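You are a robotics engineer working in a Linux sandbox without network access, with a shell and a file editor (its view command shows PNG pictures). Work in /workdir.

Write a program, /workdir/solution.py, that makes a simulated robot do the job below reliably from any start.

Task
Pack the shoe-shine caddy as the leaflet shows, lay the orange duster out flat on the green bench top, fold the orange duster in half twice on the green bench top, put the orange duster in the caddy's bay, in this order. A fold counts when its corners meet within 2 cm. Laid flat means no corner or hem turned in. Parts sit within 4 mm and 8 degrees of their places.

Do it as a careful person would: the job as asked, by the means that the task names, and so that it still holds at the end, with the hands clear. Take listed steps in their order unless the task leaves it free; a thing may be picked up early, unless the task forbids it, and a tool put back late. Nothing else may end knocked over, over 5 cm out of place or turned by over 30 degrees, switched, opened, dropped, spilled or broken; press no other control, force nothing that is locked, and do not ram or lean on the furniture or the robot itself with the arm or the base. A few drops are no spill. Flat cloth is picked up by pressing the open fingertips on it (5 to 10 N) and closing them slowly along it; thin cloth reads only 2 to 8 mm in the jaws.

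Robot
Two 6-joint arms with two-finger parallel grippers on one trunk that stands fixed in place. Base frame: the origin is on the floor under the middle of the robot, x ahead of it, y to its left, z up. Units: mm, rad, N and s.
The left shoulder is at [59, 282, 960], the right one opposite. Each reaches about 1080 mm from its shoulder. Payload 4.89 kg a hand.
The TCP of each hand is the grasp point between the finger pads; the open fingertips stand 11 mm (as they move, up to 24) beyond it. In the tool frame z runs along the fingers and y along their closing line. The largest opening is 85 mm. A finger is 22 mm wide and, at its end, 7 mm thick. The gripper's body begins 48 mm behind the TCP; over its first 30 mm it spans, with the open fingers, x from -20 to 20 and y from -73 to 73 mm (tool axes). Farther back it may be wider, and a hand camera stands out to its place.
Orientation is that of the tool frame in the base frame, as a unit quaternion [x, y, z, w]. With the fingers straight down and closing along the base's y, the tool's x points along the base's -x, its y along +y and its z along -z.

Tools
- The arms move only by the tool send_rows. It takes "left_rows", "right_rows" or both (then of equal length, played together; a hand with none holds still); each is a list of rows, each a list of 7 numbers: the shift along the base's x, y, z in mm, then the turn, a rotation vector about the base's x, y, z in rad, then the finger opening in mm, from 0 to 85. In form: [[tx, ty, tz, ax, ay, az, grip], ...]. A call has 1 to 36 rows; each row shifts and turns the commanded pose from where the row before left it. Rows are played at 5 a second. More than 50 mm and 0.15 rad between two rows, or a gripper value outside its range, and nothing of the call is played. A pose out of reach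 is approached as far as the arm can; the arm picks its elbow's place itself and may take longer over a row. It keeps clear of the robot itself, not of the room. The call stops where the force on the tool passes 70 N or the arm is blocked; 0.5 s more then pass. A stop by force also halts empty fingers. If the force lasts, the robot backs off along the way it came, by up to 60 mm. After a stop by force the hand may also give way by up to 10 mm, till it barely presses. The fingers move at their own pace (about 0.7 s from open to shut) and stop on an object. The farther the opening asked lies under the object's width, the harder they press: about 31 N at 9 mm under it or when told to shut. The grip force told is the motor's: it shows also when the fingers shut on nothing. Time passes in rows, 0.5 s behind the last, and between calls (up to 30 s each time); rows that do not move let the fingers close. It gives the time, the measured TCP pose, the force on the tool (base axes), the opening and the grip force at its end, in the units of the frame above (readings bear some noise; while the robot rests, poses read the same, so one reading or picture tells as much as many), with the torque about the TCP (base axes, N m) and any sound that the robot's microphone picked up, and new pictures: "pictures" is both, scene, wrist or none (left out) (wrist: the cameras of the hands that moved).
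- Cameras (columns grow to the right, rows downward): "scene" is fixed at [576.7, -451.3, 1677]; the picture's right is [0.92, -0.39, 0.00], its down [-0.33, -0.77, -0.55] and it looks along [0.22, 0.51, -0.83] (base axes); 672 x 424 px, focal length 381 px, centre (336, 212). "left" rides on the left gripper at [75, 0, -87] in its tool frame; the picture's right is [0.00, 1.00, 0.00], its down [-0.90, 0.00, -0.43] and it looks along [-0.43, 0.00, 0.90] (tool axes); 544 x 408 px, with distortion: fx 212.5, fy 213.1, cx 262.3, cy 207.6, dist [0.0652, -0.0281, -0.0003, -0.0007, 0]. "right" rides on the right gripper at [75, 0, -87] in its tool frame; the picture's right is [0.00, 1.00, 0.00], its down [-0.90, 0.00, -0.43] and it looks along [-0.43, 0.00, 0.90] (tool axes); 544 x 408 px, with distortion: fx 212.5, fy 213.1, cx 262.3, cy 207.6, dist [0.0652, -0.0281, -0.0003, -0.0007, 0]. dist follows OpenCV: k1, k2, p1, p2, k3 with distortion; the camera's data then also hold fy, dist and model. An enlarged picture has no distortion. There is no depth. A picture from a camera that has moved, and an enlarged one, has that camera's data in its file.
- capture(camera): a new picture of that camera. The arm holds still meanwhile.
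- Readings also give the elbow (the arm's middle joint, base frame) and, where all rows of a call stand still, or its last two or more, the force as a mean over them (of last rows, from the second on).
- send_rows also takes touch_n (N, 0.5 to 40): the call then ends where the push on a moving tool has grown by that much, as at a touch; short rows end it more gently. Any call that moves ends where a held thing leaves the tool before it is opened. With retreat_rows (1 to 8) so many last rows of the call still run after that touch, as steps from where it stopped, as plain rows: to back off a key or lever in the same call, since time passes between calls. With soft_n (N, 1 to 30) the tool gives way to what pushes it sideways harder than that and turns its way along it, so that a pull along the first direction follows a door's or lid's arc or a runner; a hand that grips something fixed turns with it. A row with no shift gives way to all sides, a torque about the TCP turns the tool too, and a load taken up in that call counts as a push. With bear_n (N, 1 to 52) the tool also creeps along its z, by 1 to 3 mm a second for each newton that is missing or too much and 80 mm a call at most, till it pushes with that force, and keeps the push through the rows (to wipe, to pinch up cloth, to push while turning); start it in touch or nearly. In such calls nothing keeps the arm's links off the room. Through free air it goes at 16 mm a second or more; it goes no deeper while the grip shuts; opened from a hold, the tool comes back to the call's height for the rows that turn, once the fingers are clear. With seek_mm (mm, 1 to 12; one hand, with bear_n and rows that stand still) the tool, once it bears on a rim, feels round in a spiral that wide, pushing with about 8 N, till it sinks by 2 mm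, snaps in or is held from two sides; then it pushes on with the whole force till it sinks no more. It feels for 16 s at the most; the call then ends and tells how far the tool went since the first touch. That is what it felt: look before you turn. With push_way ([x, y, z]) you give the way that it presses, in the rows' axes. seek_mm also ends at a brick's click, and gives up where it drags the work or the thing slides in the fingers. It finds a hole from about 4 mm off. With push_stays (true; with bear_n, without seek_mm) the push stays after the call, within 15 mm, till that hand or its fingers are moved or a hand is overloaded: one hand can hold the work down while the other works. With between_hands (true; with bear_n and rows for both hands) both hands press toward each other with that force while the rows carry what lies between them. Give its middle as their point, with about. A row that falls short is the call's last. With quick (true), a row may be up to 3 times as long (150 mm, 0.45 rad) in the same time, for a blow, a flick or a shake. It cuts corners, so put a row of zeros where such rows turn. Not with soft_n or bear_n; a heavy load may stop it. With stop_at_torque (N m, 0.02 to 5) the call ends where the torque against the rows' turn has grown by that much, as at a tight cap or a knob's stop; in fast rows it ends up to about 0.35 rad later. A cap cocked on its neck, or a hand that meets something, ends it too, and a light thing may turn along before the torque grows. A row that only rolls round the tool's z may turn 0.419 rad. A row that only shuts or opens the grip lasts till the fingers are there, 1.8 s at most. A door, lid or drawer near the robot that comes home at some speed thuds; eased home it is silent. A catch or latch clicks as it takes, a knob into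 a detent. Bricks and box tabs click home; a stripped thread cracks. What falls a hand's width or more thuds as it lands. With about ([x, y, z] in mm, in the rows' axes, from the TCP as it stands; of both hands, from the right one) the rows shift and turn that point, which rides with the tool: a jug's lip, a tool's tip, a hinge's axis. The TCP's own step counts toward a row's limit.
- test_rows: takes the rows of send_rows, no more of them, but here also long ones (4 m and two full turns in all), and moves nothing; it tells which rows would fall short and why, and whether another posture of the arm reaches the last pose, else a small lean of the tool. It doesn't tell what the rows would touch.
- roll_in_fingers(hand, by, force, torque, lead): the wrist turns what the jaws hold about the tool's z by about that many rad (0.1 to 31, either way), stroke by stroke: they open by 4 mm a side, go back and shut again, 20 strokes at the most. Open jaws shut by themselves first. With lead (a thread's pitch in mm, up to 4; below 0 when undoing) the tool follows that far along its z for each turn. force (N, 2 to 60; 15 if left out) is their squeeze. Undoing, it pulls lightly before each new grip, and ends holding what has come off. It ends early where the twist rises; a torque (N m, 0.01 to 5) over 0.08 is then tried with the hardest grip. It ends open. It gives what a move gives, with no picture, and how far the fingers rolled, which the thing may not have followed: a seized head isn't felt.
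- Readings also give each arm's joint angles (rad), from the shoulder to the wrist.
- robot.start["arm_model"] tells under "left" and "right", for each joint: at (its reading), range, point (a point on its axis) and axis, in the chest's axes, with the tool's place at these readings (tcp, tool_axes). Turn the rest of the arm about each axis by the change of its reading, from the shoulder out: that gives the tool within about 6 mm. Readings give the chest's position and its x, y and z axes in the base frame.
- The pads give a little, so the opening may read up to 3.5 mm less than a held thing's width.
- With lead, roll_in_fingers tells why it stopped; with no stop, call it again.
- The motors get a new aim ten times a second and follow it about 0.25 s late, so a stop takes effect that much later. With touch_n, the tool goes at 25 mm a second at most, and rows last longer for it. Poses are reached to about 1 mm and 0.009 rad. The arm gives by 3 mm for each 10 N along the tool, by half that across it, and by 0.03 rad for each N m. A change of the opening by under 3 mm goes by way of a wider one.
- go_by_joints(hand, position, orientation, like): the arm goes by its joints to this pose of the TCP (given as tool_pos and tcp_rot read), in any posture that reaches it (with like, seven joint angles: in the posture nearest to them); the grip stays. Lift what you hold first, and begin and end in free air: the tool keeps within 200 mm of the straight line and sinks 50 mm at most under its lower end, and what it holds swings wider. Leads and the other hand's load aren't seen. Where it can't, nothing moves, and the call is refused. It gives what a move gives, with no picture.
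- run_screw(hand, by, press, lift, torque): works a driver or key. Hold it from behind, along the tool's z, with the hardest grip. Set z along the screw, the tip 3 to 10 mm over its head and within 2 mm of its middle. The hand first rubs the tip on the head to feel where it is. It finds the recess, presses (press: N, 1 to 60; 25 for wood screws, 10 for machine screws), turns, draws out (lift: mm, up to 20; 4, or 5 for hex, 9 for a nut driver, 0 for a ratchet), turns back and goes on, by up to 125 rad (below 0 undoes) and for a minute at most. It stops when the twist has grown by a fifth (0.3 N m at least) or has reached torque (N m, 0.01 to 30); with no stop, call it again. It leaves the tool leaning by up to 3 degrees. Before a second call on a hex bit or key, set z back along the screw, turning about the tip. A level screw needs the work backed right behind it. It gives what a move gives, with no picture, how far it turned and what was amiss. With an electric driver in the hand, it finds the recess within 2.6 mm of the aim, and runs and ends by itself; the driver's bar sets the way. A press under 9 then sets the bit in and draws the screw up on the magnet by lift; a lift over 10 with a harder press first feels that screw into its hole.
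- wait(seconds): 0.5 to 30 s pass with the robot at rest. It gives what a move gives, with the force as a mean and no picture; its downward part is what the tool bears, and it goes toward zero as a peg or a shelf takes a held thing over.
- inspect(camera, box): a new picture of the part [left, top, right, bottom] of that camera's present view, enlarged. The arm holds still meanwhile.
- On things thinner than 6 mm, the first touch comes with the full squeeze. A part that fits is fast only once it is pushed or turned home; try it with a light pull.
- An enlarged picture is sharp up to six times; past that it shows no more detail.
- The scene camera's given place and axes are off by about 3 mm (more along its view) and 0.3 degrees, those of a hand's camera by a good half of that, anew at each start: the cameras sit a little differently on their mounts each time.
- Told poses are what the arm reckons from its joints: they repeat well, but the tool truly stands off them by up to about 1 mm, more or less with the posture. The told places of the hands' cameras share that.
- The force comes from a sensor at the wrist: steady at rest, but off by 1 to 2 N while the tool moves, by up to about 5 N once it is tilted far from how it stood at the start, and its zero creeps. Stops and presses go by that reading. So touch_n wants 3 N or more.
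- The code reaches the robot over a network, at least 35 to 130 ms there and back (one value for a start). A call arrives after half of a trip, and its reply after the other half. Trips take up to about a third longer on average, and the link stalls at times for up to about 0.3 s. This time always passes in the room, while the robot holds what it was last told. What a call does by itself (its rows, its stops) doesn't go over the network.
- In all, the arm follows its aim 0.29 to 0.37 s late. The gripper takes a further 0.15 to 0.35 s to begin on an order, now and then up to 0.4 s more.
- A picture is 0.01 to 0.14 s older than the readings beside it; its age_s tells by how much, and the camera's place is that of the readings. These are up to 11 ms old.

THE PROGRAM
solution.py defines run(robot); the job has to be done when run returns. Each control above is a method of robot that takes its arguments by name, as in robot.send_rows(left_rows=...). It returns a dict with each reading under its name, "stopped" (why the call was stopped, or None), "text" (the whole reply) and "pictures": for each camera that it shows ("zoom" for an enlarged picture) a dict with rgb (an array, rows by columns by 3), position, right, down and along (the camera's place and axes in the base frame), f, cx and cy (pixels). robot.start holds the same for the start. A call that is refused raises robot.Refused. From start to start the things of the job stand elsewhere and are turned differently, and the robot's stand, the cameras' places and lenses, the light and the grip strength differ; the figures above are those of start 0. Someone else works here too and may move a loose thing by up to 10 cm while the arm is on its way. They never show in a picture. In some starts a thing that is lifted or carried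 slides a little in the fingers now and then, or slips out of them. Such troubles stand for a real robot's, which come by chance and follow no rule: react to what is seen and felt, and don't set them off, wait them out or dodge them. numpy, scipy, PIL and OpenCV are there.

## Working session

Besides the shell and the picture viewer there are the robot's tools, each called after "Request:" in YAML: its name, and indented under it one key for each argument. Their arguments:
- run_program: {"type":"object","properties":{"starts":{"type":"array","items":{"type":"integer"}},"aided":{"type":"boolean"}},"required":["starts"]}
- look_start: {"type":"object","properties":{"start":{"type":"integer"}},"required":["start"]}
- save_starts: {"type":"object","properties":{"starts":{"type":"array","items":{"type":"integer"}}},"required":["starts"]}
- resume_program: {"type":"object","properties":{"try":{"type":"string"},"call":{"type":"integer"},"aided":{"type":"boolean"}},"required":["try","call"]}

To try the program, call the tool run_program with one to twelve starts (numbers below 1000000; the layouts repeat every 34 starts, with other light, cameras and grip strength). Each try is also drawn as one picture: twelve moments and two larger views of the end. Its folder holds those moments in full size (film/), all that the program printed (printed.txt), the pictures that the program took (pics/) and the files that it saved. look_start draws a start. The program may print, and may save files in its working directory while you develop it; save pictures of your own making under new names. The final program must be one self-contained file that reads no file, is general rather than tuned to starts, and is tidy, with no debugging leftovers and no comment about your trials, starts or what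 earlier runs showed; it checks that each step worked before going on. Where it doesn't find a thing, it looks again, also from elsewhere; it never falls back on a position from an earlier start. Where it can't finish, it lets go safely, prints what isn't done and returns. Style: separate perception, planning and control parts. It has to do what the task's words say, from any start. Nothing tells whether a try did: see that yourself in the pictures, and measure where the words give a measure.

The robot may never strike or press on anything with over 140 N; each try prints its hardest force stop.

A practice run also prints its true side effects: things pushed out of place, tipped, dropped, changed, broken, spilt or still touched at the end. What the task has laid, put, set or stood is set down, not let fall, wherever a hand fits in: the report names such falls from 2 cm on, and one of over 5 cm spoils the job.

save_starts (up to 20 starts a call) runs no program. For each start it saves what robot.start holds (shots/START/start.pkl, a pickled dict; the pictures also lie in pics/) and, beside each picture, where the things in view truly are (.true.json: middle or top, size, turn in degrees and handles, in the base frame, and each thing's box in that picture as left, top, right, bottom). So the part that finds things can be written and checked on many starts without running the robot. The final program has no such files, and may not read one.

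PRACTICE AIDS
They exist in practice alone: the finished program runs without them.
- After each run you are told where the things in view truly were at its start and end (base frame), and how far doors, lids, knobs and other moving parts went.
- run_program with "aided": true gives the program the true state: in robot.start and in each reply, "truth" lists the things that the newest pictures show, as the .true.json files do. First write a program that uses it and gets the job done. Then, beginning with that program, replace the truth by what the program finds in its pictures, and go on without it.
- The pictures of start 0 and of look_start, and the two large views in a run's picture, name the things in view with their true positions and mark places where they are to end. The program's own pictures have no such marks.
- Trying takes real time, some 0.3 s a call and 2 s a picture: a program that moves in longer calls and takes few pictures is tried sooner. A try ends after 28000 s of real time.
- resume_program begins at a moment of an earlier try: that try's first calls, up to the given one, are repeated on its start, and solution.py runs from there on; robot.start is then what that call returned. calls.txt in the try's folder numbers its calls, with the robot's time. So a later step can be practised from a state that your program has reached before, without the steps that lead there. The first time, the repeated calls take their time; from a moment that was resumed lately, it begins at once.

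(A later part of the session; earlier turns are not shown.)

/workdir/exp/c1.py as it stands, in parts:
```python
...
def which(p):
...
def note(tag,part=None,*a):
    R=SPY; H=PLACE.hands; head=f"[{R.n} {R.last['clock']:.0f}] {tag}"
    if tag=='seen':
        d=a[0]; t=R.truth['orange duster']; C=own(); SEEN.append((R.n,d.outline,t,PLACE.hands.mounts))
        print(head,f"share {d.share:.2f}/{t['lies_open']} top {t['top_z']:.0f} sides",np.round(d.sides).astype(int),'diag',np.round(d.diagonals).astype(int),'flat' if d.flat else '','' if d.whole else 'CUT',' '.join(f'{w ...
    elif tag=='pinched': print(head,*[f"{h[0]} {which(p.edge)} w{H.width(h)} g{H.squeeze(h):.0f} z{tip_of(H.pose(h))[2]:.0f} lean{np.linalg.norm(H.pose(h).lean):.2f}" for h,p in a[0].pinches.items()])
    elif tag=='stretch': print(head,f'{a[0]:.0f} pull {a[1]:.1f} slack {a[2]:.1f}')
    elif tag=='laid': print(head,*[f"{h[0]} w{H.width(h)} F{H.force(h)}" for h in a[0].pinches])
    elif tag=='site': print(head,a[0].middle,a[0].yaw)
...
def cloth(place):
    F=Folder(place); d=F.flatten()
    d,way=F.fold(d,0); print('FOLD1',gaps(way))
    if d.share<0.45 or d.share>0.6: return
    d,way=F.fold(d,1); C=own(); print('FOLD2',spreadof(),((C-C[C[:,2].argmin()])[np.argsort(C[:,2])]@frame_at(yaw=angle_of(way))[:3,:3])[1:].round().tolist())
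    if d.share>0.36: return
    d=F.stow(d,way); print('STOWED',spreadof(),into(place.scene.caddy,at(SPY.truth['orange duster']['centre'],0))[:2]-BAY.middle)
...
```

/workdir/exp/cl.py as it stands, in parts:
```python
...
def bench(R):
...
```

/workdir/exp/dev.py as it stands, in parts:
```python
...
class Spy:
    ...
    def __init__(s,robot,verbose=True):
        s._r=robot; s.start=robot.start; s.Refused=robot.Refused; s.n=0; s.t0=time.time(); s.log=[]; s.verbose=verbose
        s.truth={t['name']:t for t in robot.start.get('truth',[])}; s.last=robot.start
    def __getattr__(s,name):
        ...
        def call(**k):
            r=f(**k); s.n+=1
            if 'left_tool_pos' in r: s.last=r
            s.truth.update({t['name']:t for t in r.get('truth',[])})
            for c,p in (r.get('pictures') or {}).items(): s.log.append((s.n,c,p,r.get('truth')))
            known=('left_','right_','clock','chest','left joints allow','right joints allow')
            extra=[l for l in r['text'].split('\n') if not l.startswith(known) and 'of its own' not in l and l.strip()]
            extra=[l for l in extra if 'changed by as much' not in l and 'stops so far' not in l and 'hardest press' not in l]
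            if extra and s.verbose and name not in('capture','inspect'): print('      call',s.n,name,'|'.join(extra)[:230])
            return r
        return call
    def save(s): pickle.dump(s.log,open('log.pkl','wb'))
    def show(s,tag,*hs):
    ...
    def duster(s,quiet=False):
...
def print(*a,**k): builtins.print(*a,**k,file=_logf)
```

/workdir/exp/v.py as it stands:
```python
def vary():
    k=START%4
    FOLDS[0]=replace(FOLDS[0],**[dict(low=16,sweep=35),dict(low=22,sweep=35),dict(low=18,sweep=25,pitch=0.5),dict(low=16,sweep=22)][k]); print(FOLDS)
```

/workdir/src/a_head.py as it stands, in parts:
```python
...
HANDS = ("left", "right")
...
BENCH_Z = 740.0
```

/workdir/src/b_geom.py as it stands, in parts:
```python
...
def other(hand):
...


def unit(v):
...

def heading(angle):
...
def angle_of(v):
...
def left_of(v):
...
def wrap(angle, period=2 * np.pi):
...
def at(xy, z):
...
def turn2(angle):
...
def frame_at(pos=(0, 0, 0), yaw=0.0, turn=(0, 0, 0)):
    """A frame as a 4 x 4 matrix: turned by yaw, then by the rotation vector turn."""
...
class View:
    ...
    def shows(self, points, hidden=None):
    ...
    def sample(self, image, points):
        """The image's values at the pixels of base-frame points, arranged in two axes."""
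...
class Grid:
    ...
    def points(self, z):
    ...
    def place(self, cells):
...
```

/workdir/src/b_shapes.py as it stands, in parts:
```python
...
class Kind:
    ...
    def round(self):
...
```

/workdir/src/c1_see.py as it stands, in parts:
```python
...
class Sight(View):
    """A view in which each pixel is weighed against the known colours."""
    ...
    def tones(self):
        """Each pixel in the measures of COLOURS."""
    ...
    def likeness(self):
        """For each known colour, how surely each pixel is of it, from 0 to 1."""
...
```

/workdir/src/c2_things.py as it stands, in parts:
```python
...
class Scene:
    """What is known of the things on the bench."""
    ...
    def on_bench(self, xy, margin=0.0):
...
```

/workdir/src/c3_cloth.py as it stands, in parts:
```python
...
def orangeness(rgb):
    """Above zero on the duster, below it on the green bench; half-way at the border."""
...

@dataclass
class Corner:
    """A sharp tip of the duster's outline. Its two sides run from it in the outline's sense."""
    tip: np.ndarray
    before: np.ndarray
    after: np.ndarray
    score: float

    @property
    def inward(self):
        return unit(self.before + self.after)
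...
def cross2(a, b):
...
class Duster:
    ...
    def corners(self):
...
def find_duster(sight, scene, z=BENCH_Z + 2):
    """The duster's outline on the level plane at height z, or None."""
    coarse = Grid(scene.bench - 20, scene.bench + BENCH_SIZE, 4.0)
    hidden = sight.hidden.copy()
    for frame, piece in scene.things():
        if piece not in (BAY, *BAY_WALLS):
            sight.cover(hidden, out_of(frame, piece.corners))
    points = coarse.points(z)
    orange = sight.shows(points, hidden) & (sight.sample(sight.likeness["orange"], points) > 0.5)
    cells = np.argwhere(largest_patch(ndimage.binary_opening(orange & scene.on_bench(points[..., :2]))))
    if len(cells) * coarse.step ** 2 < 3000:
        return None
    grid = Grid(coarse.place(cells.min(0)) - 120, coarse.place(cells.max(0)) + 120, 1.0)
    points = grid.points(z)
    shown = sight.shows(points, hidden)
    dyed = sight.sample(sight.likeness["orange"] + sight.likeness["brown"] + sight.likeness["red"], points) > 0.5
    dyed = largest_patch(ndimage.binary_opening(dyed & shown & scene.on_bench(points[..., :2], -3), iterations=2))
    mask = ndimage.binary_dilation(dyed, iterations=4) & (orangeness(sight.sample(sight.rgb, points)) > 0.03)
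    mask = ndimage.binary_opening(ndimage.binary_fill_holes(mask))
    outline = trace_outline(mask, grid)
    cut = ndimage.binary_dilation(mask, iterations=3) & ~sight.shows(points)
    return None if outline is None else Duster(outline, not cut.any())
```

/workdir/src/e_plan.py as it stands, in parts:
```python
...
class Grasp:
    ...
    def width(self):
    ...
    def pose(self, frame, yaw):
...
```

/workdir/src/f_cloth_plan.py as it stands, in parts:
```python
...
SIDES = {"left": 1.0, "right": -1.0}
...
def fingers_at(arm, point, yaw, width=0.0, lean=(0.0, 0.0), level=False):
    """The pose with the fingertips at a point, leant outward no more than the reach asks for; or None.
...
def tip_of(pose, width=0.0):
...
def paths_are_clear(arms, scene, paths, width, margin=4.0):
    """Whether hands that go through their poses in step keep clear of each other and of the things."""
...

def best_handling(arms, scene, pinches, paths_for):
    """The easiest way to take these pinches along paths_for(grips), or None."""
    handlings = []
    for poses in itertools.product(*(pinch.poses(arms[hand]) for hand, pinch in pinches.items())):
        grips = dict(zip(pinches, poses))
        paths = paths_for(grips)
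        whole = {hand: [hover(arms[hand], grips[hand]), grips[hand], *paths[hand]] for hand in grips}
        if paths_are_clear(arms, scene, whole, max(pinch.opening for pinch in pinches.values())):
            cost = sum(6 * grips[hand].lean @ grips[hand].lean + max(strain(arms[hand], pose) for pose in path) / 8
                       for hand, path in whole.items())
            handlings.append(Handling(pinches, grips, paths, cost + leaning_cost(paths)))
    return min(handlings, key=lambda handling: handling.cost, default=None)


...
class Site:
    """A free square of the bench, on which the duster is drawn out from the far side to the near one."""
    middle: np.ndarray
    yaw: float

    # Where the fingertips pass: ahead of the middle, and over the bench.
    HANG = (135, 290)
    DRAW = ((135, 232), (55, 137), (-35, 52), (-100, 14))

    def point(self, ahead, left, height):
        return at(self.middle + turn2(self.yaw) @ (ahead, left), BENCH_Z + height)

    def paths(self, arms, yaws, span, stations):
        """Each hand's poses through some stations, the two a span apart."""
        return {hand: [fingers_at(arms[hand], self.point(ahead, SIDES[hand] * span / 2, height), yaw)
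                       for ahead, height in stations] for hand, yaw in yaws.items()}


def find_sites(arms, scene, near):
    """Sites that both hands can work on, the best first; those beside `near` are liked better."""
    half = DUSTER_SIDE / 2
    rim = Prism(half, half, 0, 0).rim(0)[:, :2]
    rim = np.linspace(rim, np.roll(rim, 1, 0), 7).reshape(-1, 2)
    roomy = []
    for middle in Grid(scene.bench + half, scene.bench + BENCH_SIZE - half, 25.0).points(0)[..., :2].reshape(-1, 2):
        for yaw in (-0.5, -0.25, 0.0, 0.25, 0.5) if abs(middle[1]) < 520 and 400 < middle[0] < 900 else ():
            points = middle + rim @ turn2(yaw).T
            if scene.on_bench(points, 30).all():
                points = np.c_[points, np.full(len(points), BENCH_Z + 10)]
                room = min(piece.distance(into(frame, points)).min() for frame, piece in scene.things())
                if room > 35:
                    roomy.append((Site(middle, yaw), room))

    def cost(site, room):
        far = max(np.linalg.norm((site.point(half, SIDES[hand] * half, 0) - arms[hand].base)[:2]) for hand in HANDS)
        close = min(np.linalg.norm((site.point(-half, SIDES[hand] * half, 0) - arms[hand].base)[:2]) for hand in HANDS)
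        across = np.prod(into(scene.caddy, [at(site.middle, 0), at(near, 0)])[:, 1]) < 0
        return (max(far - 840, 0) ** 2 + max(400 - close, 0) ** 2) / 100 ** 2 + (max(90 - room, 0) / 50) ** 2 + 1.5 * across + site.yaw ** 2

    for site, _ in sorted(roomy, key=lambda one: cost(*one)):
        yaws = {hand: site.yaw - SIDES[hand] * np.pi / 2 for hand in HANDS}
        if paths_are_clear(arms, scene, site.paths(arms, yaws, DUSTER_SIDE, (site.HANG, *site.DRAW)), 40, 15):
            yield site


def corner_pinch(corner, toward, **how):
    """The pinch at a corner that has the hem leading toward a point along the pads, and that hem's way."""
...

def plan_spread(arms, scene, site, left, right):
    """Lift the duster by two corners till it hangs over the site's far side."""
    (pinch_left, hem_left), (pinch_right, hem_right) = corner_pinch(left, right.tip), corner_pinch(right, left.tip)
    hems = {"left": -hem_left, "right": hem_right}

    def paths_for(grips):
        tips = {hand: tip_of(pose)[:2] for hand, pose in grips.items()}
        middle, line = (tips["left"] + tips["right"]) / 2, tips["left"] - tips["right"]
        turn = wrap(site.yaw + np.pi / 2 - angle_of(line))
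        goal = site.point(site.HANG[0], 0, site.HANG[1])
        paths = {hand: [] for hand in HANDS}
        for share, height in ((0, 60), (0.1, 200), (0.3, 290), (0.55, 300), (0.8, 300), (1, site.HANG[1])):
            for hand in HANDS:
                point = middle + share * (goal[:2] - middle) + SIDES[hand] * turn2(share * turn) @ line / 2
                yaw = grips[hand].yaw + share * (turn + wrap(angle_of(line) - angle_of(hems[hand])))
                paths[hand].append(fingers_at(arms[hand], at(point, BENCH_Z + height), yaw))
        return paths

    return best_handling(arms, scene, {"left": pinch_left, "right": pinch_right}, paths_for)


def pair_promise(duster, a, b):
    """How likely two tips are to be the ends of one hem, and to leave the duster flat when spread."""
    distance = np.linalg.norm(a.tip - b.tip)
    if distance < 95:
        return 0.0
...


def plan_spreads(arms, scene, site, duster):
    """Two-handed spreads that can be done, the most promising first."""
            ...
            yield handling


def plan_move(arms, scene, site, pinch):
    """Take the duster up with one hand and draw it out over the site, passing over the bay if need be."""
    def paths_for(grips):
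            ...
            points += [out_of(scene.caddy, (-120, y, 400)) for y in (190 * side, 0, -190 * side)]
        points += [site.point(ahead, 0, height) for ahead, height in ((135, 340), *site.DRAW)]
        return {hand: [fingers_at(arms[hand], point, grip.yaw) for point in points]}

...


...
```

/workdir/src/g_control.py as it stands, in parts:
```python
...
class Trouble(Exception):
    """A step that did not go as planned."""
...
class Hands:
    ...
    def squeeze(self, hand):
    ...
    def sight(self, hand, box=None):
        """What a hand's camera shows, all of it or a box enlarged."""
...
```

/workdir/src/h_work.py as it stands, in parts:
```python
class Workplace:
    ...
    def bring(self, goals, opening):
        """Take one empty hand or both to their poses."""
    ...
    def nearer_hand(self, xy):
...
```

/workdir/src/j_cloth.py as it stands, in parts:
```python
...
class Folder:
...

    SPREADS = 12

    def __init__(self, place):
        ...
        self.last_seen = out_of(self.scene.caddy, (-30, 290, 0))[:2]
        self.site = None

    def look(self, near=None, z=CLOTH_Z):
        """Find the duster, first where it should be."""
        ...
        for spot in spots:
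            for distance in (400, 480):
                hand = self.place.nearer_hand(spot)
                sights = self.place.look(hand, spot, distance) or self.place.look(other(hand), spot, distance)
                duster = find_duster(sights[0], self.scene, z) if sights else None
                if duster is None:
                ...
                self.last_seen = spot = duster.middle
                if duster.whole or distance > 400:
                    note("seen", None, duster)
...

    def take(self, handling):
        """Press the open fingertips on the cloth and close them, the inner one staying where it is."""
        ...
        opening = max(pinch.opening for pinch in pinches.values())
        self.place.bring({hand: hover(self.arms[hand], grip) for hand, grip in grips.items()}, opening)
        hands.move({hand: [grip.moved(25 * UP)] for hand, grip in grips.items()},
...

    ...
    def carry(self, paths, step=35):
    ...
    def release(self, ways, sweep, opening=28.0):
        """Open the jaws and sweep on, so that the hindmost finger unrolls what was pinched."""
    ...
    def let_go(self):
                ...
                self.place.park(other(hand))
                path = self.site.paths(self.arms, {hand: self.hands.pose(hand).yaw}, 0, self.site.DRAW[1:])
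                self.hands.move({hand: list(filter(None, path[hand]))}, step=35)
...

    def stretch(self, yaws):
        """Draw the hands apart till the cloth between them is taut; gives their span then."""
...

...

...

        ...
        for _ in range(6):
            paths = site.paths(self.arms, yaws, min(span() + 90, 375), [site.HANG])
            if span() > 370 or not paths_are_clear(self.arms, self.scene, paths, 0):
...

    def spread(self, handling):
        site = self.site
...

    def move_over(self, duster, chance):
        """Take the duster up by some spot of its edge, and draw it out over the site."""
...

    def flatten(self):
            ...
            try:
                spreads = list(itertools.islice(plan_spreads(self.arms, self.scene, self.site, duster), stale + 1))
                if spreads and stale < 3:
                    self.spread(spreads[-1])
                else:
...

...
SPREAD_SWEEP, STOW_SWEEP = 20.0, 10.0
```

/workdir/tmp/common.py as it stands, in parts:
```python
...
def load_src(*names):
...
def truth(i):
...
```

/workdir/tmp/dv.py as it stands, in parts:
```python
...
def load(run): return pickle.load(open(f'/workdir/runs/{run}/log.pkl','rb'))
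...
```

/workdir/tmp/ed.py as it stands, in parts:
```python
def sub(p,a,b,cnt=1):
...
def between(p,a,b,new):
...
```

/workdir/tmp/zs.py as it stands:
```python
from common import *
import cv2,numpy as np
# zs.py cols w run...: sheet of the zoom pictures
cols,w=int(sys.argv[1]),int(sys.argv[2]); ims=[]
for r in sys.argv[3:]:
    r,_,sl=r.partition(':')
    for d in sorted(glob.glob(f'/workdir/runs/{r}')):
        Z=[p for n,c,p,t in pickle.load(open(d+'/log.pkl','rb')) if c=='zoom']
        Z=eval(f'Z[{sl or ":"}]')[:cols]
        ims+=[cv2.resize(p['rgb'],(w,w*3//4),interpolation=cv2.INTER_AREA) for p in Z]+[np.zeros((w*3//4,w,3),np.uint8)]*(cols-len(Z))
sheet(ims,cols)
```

View /workdir/tmp/a.png

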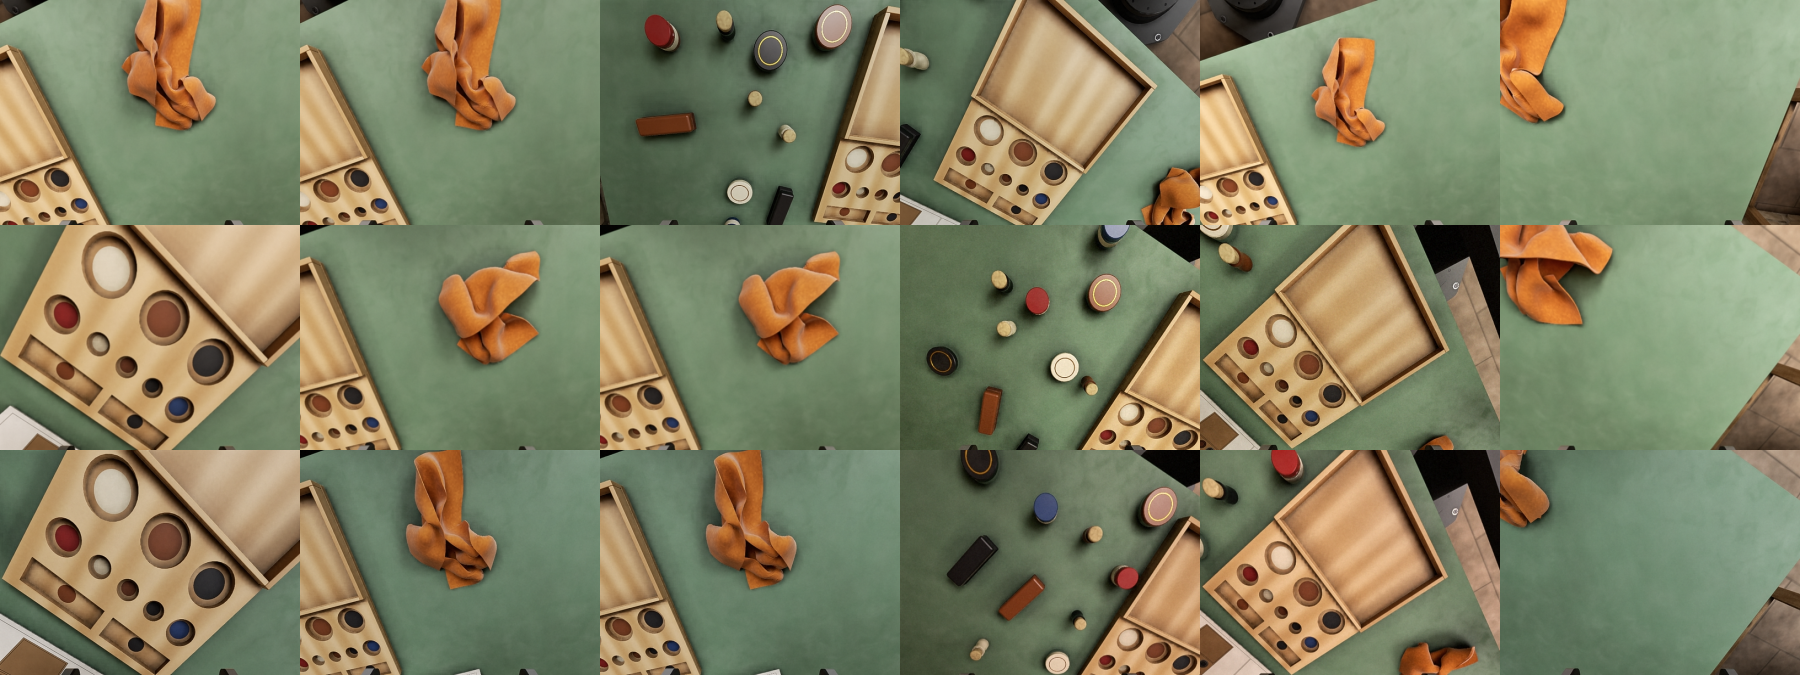

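```bash
cd /workdir; grep -ln "bear_n\|pinch(" exp/*.py; sed -n 1,60p exp/e7.py | cut -c1-230; cat tmp/common.py
```

```text
exp/cl.py
exp/core0.py
exp/e1.py
exp/e4.py
exp/e5.py
exp/f1.py
def zoom_on(H,h,p,half):
    v=H.picture(h); c=v.project(np.array(p,float)); 
    return H.enlarged(h,[max(0,c[0]-half*4/3),max(0,c[1]-half),min(544,c[0]+half*4/3),min(408,c[1]+half)])
def run(robot):
    R=Spy(robot); H=Hands(R); x0,by=bench(R); bx=x0+355; c=np.array([bx-135,by-110]); T=dict(R.truth)
    try:
        H.move({'left':[P(500,450,1050,0)]})
        H.move({'right':[P(640,-330,900,0)]},rest=1)
        for n,half in [('black dauber',34),('brown dauber',34),('blue cream pot',34),('red cream pot',34),('brown wax tin',40),('black wax tin',40),('brown buffing brush',60),('cream dauber',34)]:
            try: zoom_on(H,'right',T[n]['centre'],half)
            except Exception as e: print(n,e)
        H.move({'right':[P(640,-330,900,np.pi/2,(0.9,0))]},rest=1)
        for n,half in [('cream dauber',34),('cream wax tin',40),('black buffing brush',50)]:
            try: zoom_on(H,'right',T[n]['centre'],half)
            except Exception as e: print(n,e)
        H.move({'right':[P(600,-100,1000,0),P(700,50,950,0,(1.35,0))]},rest=1)
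        zoom_on(H,'right',T['leaflet']['centre'] if 'leaflet' in T else [926,59,873],110)
        zoom_on(H,'right',[926,59+105,933],60); zoom_on(H,'right',[926,59-105,933],60);zoom_on(H,'right',[880,59+105,810],60); zoom_on(H,'right',[880,59-105,810],60)
        H.move({'right':[P(600,-100,1000,np.pi/2)]})
        H.move({'left':[P(600,200,1000,-np.pi/2,(0,-1.55))]},rest=1)
        for w in (85,56,28):
            H.move({'right':[H.pose('right')]},opening={'right':w},rest=5); R.show('w',*HANDS)
            zoom_on(H,'left',[600,-100,1070],90)
        H.move({'right':[P(600,-100,1000,0)]},rest=2);zoom_on(H,'left',[600,-100,1100],120)
    finally: R.save()
import glob,pickle,json,os,sys
def load_src(*names):
    return ''.join(open(f).read() for f in sorted(glob.glob('/workdir/src/*.py')) if not names or os.path.basename(f)[0] in names)
def truth(i):
    T={}
    for c in ('scene','left','right'):
        for t in json.load(open(f'/workdir/shots/{i}/pics/000_{c}.true.json'))['things']: T[t['name']]=t
    return T
def start(i): return pickle.load(open(f'/workdir/shots/{i}/start.pkl','rb'))
def sheet(ims,cols,out='/workdir/tmp/a.png'):
    import numpy as np,cv2
    H=max(i.shape[0] for i in ims);W=max(i.shape[1] for i in ims)
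    rows=(len(ims)+cols-1)//cols
    M=np.zeros((rows*H,cols*W,3),np.uint8)
    for k,i in enumerate(ims): M[k//cols*H:k//cols*H+i.shape[0],k%cols*W:k%cols*W+i.shape[1]]=i if i.ndim==3 else i[...,None]
    cv2.imwrite(out,M[:,:,::-1])
```

```bash
cd /workdir; cut -c1-250 exp/e5.py; echo; cut -c1-250 exp/e4.py | head -40
```

```text
VARS=[('P',13,22,36,0),('P',13,18,36,0),('P',13,10,44,0),('P',13,16,24,0),('P',13,22,36,1),('D',15,15,28,1),('E',22,13,36,1),('P',8,18,28,1)]
def spread(H,kr,kl,sense):
    """sense -1: drag toward the robot"""
    R=H.robot; kind,a,c,w,rel=VARS[VAR]; x0,by=bench(R)
    G={};turn={}
    for h,k in (('right',kr),('left',kl)):
        # anticlockwise outline: near edge runs from left to right
        e,n=(k.after,k.before) if (h=='left')==(sense<0) else (k.before,k.after)
        sg=np.sign(cross2(e,n)); mid=unit(e+n); e,n=turn2(-sg*np.pi/4)@mid,turn2(sg*np.pi/4)@mid
        close={'P':n,'E':e,'D':left_of(mid)}[kind]
        turn[h]=wrap(angle_of([-sense,0])-angle_of(n))
        yaw=angle_of(close)-np.pi/2
        pan=0.55 if h=='right' else 0.0
        yaw=ny(yaw,pan-turn[h]/2)
        if kind=='P': yaw=(np.pi/2 if h=='right' else -np.pi/2)-turn[h]
        G[h]=reach(H,h,P(*(k.tip+a*e+c*n),778,yaw),heading(yaw))
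    H.move({h:[g.at_height(880),g] for h,g in G.items()},opening={'left':w,'right':w})
    pinch(H,HANDS,w)
    if min(H.width(h) for h in HANDS)<0.8: print('FAILED pinch'); return False
    yr=by+60; yl=yr+270-2*a-22
    def go(pts,yl,**k):
        H.move({h:[reach(H,h,P(x,yr if h=='right' else yl,z,G[h].yaw+turn[h])) for x,z in pts] for h in HANDS},**k)
    xs=x0+290 if sense<0 else x0+40
    go([(xs,1030)],yl,rest=2); R.show('up',*HANDS)
    for i in range(6):
        if abs(H.force('left')[1]-H.force('right')[1])>3: break
        yl+=6; go([(xs,1030)],yl,rest=2); R.show('stretch',*HANDS)
    H.picture('scene'); R.duster()
    go([(xs,995),(xs+sense*80,900),(xs+sense*170,815),(xs+sense*235,772)],yl-3,step=35); R.show('laid',*HANDS)
    if rel:
        for h in HANDS: touch(H,h)
        H.work_jaws({h:[w/3,w*2/3,w,w] for h in HANDS},bear_n=3)
    else: H.work_jaws({h:[20,30,30] for h in HANDS})
    H.move({h:[reach(H,h,H.pose(h).at_height(850))] for h in HANDS}); H.move({'right':[P(550,-100,1000,0.8)]})
    return True
def run(robot):
    R=Spy(robot); H=Hands(R); d=R.duster(); C=np.array(d['own_corners']); x0,by=bench(R); print(VARS[VAR])
    try:
        cs=look(H,'left',d['centre'])
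        if not spread(H,match(cs,C[2]),match(cs,C[3]),-1): return
        cs=look(H,'left',[x0+180,by+180]); C=np.array(R.duster(1)['own_corners'])
        if not spread(H,match(cs,C[1]),match(cs,C[0]),1): return
        cs=look(H,'left',[x0+160,by+180])
    finally: R.save()

def run(robot):
    R=Spy(robot); H=Hands(R); d=R.duster(); C=np.array(d['own_corners']); b=np.array(R.truth['green bench top']['top']); x0=b[0]-355; by=b[1]
    dirs={14:(-2.0,1.85),10:(-0.85,2.3),5:(-1.45,1.55)}
    key={880100:14,830100:10,880050:5}[int(b[0]*1000+b[1])]
    a2,a3=dirs[key]
    if key==14: a2,a3=-1.1,1.6
    G={'right':P(*(C[2][:2]-30*heading(a2)),790,ny(a2,-1.0)),'left':P(*(C[3][:2]-30*heading(a3)),790,ny(a3,1.0))}
    H.move({h:[g.at_height(900),g] for h,g in G.items()},opening={'left':42,'right':42})
    for h in G: pinch(H,h,42)
    H.work_jaws({h:[0,0,0] for h in G}); R.show('closed',*HANDS)
    yr=by+70; yl=yr+215; yaws={'right':-np.pi/4,'left':np.pi/4}
    def both(x,z,yl): return {'right':reach(H,'right',P(x,yr,z,-np.pi/4*-1*0+np.pi/4*1-np.pi/2*0)),'left':reach(H,'left',P(x,yl,z,-np.pi/4))}
    def both(x,z,yl): return {'right':reach(H,'right',P(x,yr,z,G['right'].yaw+wrap(-3*np.pi/4-a2))),'left':reach(H,'left',P(x,yl,z,G['left'].yaw+wrap(3*np.pi/4-a3)))}
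    def go(pts,yl,**k):
        B=[both(x,z,yl) for x,z in pts]; H.move({h:[p[h] for p in B] for h in HANDS},**k)
    go([(x0+200,1030)],yl,rest=2); R.show('up',*HANDS)
    for i in range(5):
        if abs(H.force('left')[1]-H.force('right')[1])>4: break
        yl+=6; go([(x0+200,1030)],yl,rest=2); R.show('stretch',*HANDS)
    H.picture('scene'); R.duster()
    go([(x0+310,1030),(x0+310,1000),(x0+230,900),(x0+130,810),(x0+50,770)],yl-3,step=35); R.show('laid',*HANDS)
    H.work_jaws({h:[20,40,45] for h in HANDS}); 
    H.move({h:[H.pose(h).at_height(860)] for h in HANDS}); H.move({'right':[P(550,-150,1000)]})
    look(H,'left',[x0+180,by+180])
    R.save()
```

```bash
cd /workdir/tmp; cat > fd.py <<'E'
from common import *
exec(load_src())
def scene_for(i):
    T=truth(i%34); b=np.array(T['green bench top']['top'])
    sc=Scene([]); sc.bench=b[:2]-[355,695]; sc.caddy=frame_at((b[0]-135,b[1]-110,740),0)
    return sc
if __name__=='__main__':
  for i,k in((3,6),(6,6),(12,6)):
    Z=[p for n,c,p,t in pickle.load(open(f'/workdir/runs/023_start{i}/log.pkl','rb')) if c=='zoom']
    s=Sight(Z[k]); d=find_duster(s,scene_for(i)); print(i,d and d.share, s.likeness['orange'].mean())
    m=orangeness(s.rgb)>0.12; print(np.median(s.tones[m],0))
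E
python3 fd.py
```

```text
3 None 0.028073741
[-0.22953236  0.65381837 -0.40853   ]
6 None 0.03511169
[-0.17820454  0.66492987 -0.48750985]
12 None 0.044104896
[-0.30690485  0.74927723 -0.5356009 ]
```

```bash
cd /workdir; sed -n 41,50p runs/023_start1/calls.txt | cut -c1-250; sed -n 82,92p runs/023_start1/calls.txt | cut -c1-200; python3 tmp/zs.py 6 310 023_start5:6:12 023_start5:12:18 023_start7:6:12 023_start7:12:18 023_start2:6:12
```

```text
41 101.4 s send_rows
42 106.8 s send_rows
43 108.4 s send_rows
44 109.9 s send_rows
45 111.4 s send_rows
46 112.9 s send_rows
47 114.9 s send_rows
48 116.6 s send_rows
49 120.9 s send_rows
50 124.4 s send_rows
82 200.6 s send_rows
83 207.1 s send_rows
84 208.0 s send_rows
85 209.6 s send_rows
86 211.4 s send_rows
87 212.9 s send_rows
88 214.8 s send_rows
89 220.7 s send_rows
90 221.8 s send_rows
91 226.2 s send_rows
92 227.7 s send_rows
```

View /workdir/tmp/a.png

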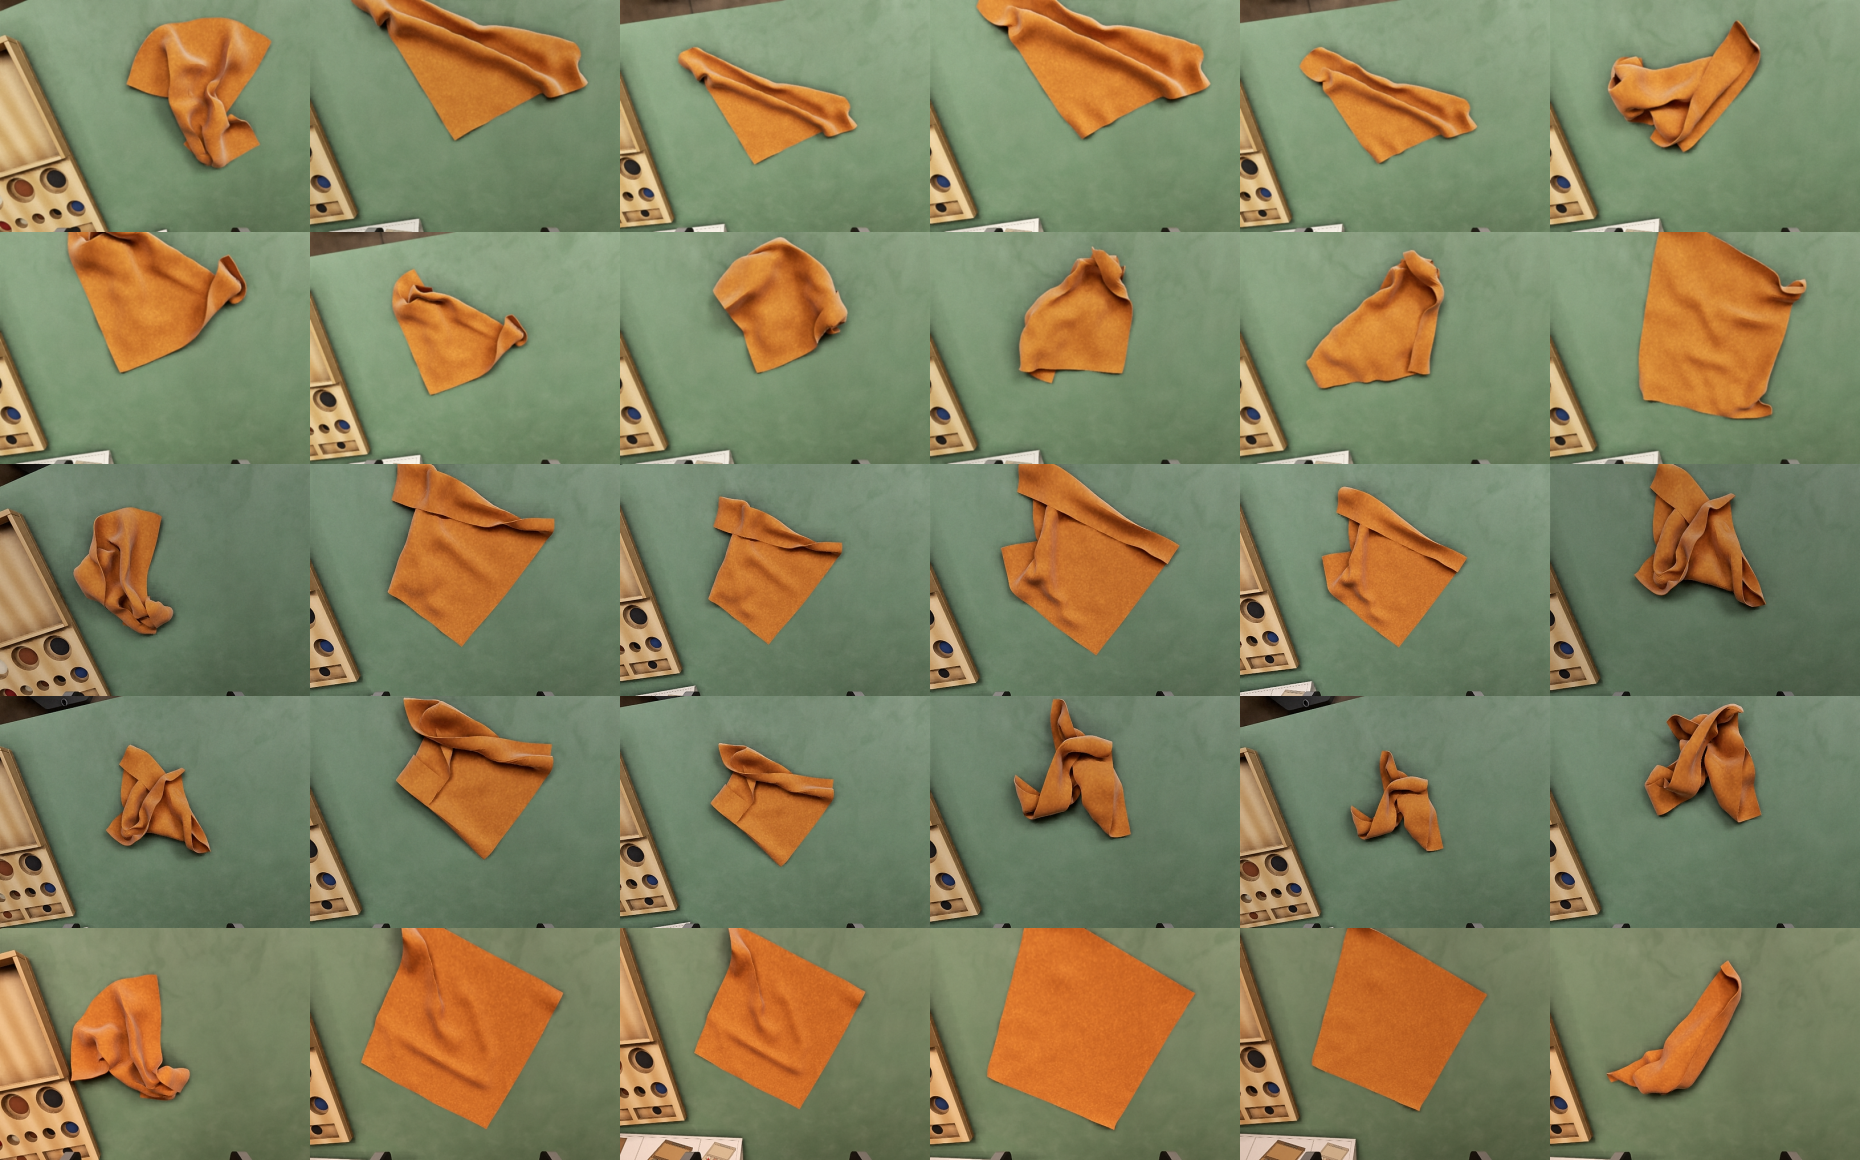

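```bash
cd /workdir/tmp; cat ed.py; python3 - <<'E'
from ed import *
F='../src/f_cloth_plan.py'; J='../src/j_cloth.py'
sub('../src/c3_cloth.py','''    points = coarse.points(z)
    orange = sight.shows(points, hidden) & (sight.sample(sight.likeness["orange"], points) > 0.5)
''','''    points = coarse.points(z)
    dye = sight.likeness["orange"] + sight.likeness["brown"] + sight.likeness["red"]
    orange = sight.shows(points, hidden) & (sight.sample(dye, points) > 0.5)
''')
sub('../src/c3_cloth.py','''sight.sample(sight.likeness["orange"] + sight.likeness["brown"] + sight.likeness["red"], points) > 0.5''','''sight.sample(dye, points) > 0.5''')
between(F,'@dataclass\nclass Handling','def best_handling','''@dataclass
class Handling:
    """One hand or two pinch the duster and take it along their paths."""
    pinches: dict
    grips: dict
    paths: dict
    cost: float


''')
between(F,'''    """A free square of the bench, on which''','    def point(self','''    """A free square of the bench, on which the duster is drawn out."""
    middle: np.ndarray
    yaw: float

    # Where the fingertips pass as they draw it toward the robot or away: ahead of the middle, and over the bench.
    INWARD = ((175, 285), (95, 215), (15, 130), (-65, 55), (-125, 14))
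    OUTWARD = tuple((20 - ahead, height) for ahead, height in INWARD)

''')
sub(F,"scene.on_bench(points, 30)","scene.on_bench(points, 40)")
sub(F,"(site.HANG, *site.DRAW)), 40, 15)","site.INWARD + site.OUTWARD), 40, 15)")
between(F,'def plan_spread(arms','def pair_promise','''def plan_spread(arms, scene, site, left, right):
    """Lift the duster by two corners till it hangs over the site; also gives the stations to draw it
    out by, so that the side which was up stays up."""
    (pinch_left, hem_left), (pinch_right, hem_right) = corner_pinch(left, right.tip), corner_pinch(right, left.tip)
    hems = {"left": -hem_left, "right": hem_right}
    draw = site.INWARD if cross2(pinch_left.inward + pinch_right.inward, left.tip - right.tip) > 0 else site.OUTWARD

    def paths_for(grips):
        tips = {hand: tip_of(pose)[:2] for hand, pose in grips.items()}
        middle, line = (tips["left"] + tips["right"]) / 2, tips["left"] - tips["right"]
        turn = wrap(site.yaw + np.pi / 2 - angle_of(line))
        goal = site.point(draw[0][0], 0, 0)
        paths = {hand: [] for hand in HANDS}
        for share, height in ((0, 60), (0.1, 200), (0.3, 290), (0.55, 300), (0.8, 300), (1, draw[0][1])):
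            for hand in HANDS:
                point = middle + share * (goal[:2] - middle) + SIDES[hand] * turn2(share * turn) @ line / 2
                yaw = grips[hand].yaw + share * (turn + wrap(angle_of(line) - angle_of(hems[hand])))
                paths[hand].append(fingers_at(arms[hand], at(point, BENCH_Z + height), yaw))
        return paths

    return best_handling(arms, scene, {"left": pinch_left, "right": pinch_right}, paths_for), draw


''')
between(F,'def plan_spreads(','def plan_move','''def plan_spreads(arms, scene, site, duster, drawn):
    """Two-handed spreads that can be done, the most promising first. The duster was last drawn along
    `drawn`; what trailed then is more likely a true hem than what was held."""
    def promise(a, b):
        trailing = np.clip((duster.middle - (a.tip + b.tip) / 2) @ drawn / 130, -1, 1)
        return pair_promise(duster, a, b) * (1 + 0.4 * unit(a.tip - b.tip) @ across) * 2.0 ** trailing

    across = left_of(heading(site.yaw))
    pairs = [(a, b) for a, b in itertools.permutations(duster.corners[:8], 2)
             if unit(a.tip - b.tip) @ across > -0.3 and promise(a, b) > 0]
    for left, right in sorted(pairs, key=lambda pair: -promise(*pair))[:24]:
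        handling, draw = plan_spread(arms, scene, site, left, right)
        if handling:
            yield handling, draw


''')
sub(F,"((135, 340), *site.DRAW)]","((175, 360), *site.INWARD)]")
sub(J,"self.site.DRAW[1:])","self.site.INWARD[2:])")
sub(J,"def stretch(self, yaws):","def stretch(self, yaws, station):")
sub(J,"[site.HANG])","[station])")
between(J,'    def spread(self','    def move_over','''    def spread(self, handling, draw):
        site = self.site
        self.take(handling)
        self.carry(handling.paths)
        yaws = {hand: path[-1].yaw for hand, path in handling.paths.items()}
        span = self.stretch(yaws, draw[0])
        for narrower in np.arange(0, span, 20):
            paths = site.paths(self.arms, yaws, span - narrower, draw)
            if paths_are_clear(self.arms, self.scene, paths, 30):
                self.carry(paths)
                self.drawn = heading(site.yaw) * np.sign(draw[-1][0])
                self.release({hand: self.drawn for hand in HANDS}, SPREAD_SWEEP)
                return
        raise Trouble("no room to draw the duster out")

''')
sub(J,"        self.site = None\n","        self.site = None\n        self.drawn = np.zeros(2)\n")
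sub(J,"plan_spreads(self.arms, self.scene, self.site, duster), stale + 1))","plan_spreads(self.arms, self.scene, self.site, duster, self.drawn), 2))")
sub(J,"self.spread(spreads[-1])","self.spread(*spreads[-1 if stale == 2 else 0])")
sub(J,"if spreads and stale < 3:","if spreads and stale < 4:")
sub(J,"""        self.place.bring({hand: hover""","""        note("plan", None, handling)
        self.place.bring({hand: hover""")
sub(J,"""            for distance in (400, 480):
                hand = self.place.nearer_hand(spot)
                sights = self.place.look(hand, spot, distance) or self.place.look(other(hand), spot, distance)
""","""            for distance in (420, 490):
                hand = self.place.nearer_hand(spot)
                aim = spot + 0.1 * distance * unit(self.arms[hand].base[:2] - spot)
                sights = self.place.look(hand, aim, distance) or self.place.look(other(hand), aim, distance)
""")
sub(J,"distance > 400","distance > 420")
sub(J,"SPREADS = 12","SPREADS = 8")
sub('../exp/dev.py',"            if 'left_tool_pos' in r: s.last=r\n","            if 'left_tool_pos' in r: s.last=r\n            s.hist.append((s.n,name,k,{a:b for a,b in r.items() if a!='pictures'}))\n")
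sub('../exp/dev.py',"s.log=[];","s.log=[]; s.hist=[];")
sub('../exp/dev.py',"def save(s): pickle.dump(s.log,open('log.pkl','wb'))","def save(s): pickle.dump(s.log,open('log.pkl','wb')); pickle.dump(s.hist,open('hist.pkl','wb'))")
sub('../exp/dev.py',"'|'.join(extra)[:230]","'|'.join(extra)[:75]")
C='../exp/c1.py'
between(C,"    elif tag=='pinched'","    elif tag=='laid'","""    elif tag=='plan': note.plan=' '.join(f"{h[0]}:{which(p.edge)}" for h,p in a[0].pinches.items())
    elif tag=='pinched': print(head,note.plan,*[f"w{H.width(h)} g{H.squeeze(h):.0f} lean{np.linalg.norm(H.pose(h).lean):.1f}" for h,p in a[0].pinches.items()])
""")
sub(C,"""'flat' if d.flat else '','' if d.whole else 'CUT',' '.join(f'{which(k.tip)}:{k.score:.1f}' for k in d.corners[:5]))""","""'FLAT' if d.flat else '','' if d.whole else 'CUT',' '.join(f'{which(k.tip)}:{k.score:.1f}' for k in d.corners[:5]))""")
sub(C,"np.round(d.sides).astype(int),'diag',np.round(d.diagonals).astype(int)","np.round(np.r_[d.sides,d.diagonals]).astype(int) if d.share>.8 or d.share<.56 and hasattr(note,'f') else ''")
sub(C,"d=F.flatten()","d=F.flatten(); note.f=1")
E
python3 fd.py; cat s1.py | head -30; cd ..; ./mk.sh exp/v.py exp/c1.py
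```

```text
def sub(p,a,b,cnt=1):
    p='/workdir/'+p; s=open(p).read(); assert a in s,(p,a); open(p,'w').write(s.replace(a,b,cnt))
def between(p,a,b,new):
    p='/workdir/'+p; s=open(p).read(); i=s.index(a); j=s.index(b,i+1) if b else len(s); open(p,'w').write(s[:i]+new+s[j:])
3 None 0.028073741
[-0.22953236  0.65381837 -0.40853   ]
6 None 0.03511169
[-0.17820454  0.66492987 -0.48750985]
12 None 0.044104896
[-0.30690485  0.74927723 -0.5356009 ]
from common import *
import time,pl1
exec(load_src())
np.set_printoptions(precision=2,suppress=True,linewidth=200)
def scene_of(i,packed=True):
    T=pl1.true_scene(i); sc=Scene([Part(k,c,q.frame,q.hole,packed=packed) for (k,c),q in zip([(k,c) for k in LEAFLET_ORDER for c in k.colours],T.parts)],T.caddy,T.bench)
    sc.leaflet=[(f,Prism(**{k:getattr(p,k) for k in('half_length','half_width','low','high','rounding','middle')})) for f,p in T.leaflet]; return sc
def rect(c,yaw,a,b):
    r=Prism(a/2,b/2,0,0).rim(0)[:,:2]; r=np.linspace(r,np.roll(r,-1,0),200,endpoint=False).transpose(1,0,2).reshape(-1,2); return Duster(c+r@turn2(yaw).T,True)
if __name__=='__main__':
  for i in map(int,sys.argv[1:]):
    sc=scene_of(i); s=start(i); arms={h:Arm(s,h) for h in HANDS}; t0=time.time()
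    d={**truth(i),**truth(i+34)}['orange duster']; site=next(find_sites(arms,sc,np.array(d['centre'][:2])),None); t1=time.time()
    out=f"{i} {(sc.bench+BENCH_SIZE/2).astype(int)} site {site.middle-sc.caddy[:2,3]} {site.yaw}"
    h=plan_fold(arms,sc,rect(site.middle,site.yaw,270,270),0)
    if h:
        w=h.pinches['left'].inward; out+=f" f1 way {w} cost {h.cost:.1f}"; c=site.middle+w*67
        h=plan_fold(arms,sc,rect(c,angle_of(w),138,270),1)
    if h:
        (hand,p),=h.pinches.items(); out+=f" f2 {hand} {p.inward} {h.cost:.1f}"; c=c+p.inward*67
        h=plan_stow(arms,sc,rect(c,angle_of(w),138,138),-p.inward)
    if h: out+=f" stow {list(h.grips)} {h.cost:.1f}"
    print(out,f'{t1-t0:.0f}s {time.time()-t1:.0f}s',flush=True)
builtTraceback (most recent call last):
  File "<stdin>", line 3, in <module>
  File "/workdir/tmp/ed.py", line 2, in sub
    p='/workdir/'+p; s=open(p).read(); assert a in s,(p,a); open(p,'w').write(s.replace(a,b,cnt))
                       ~~~~^^^
FileNotFoundError: [Errno 2] No such file or directory: '/workdir/../src/c3_cloth.py'
```

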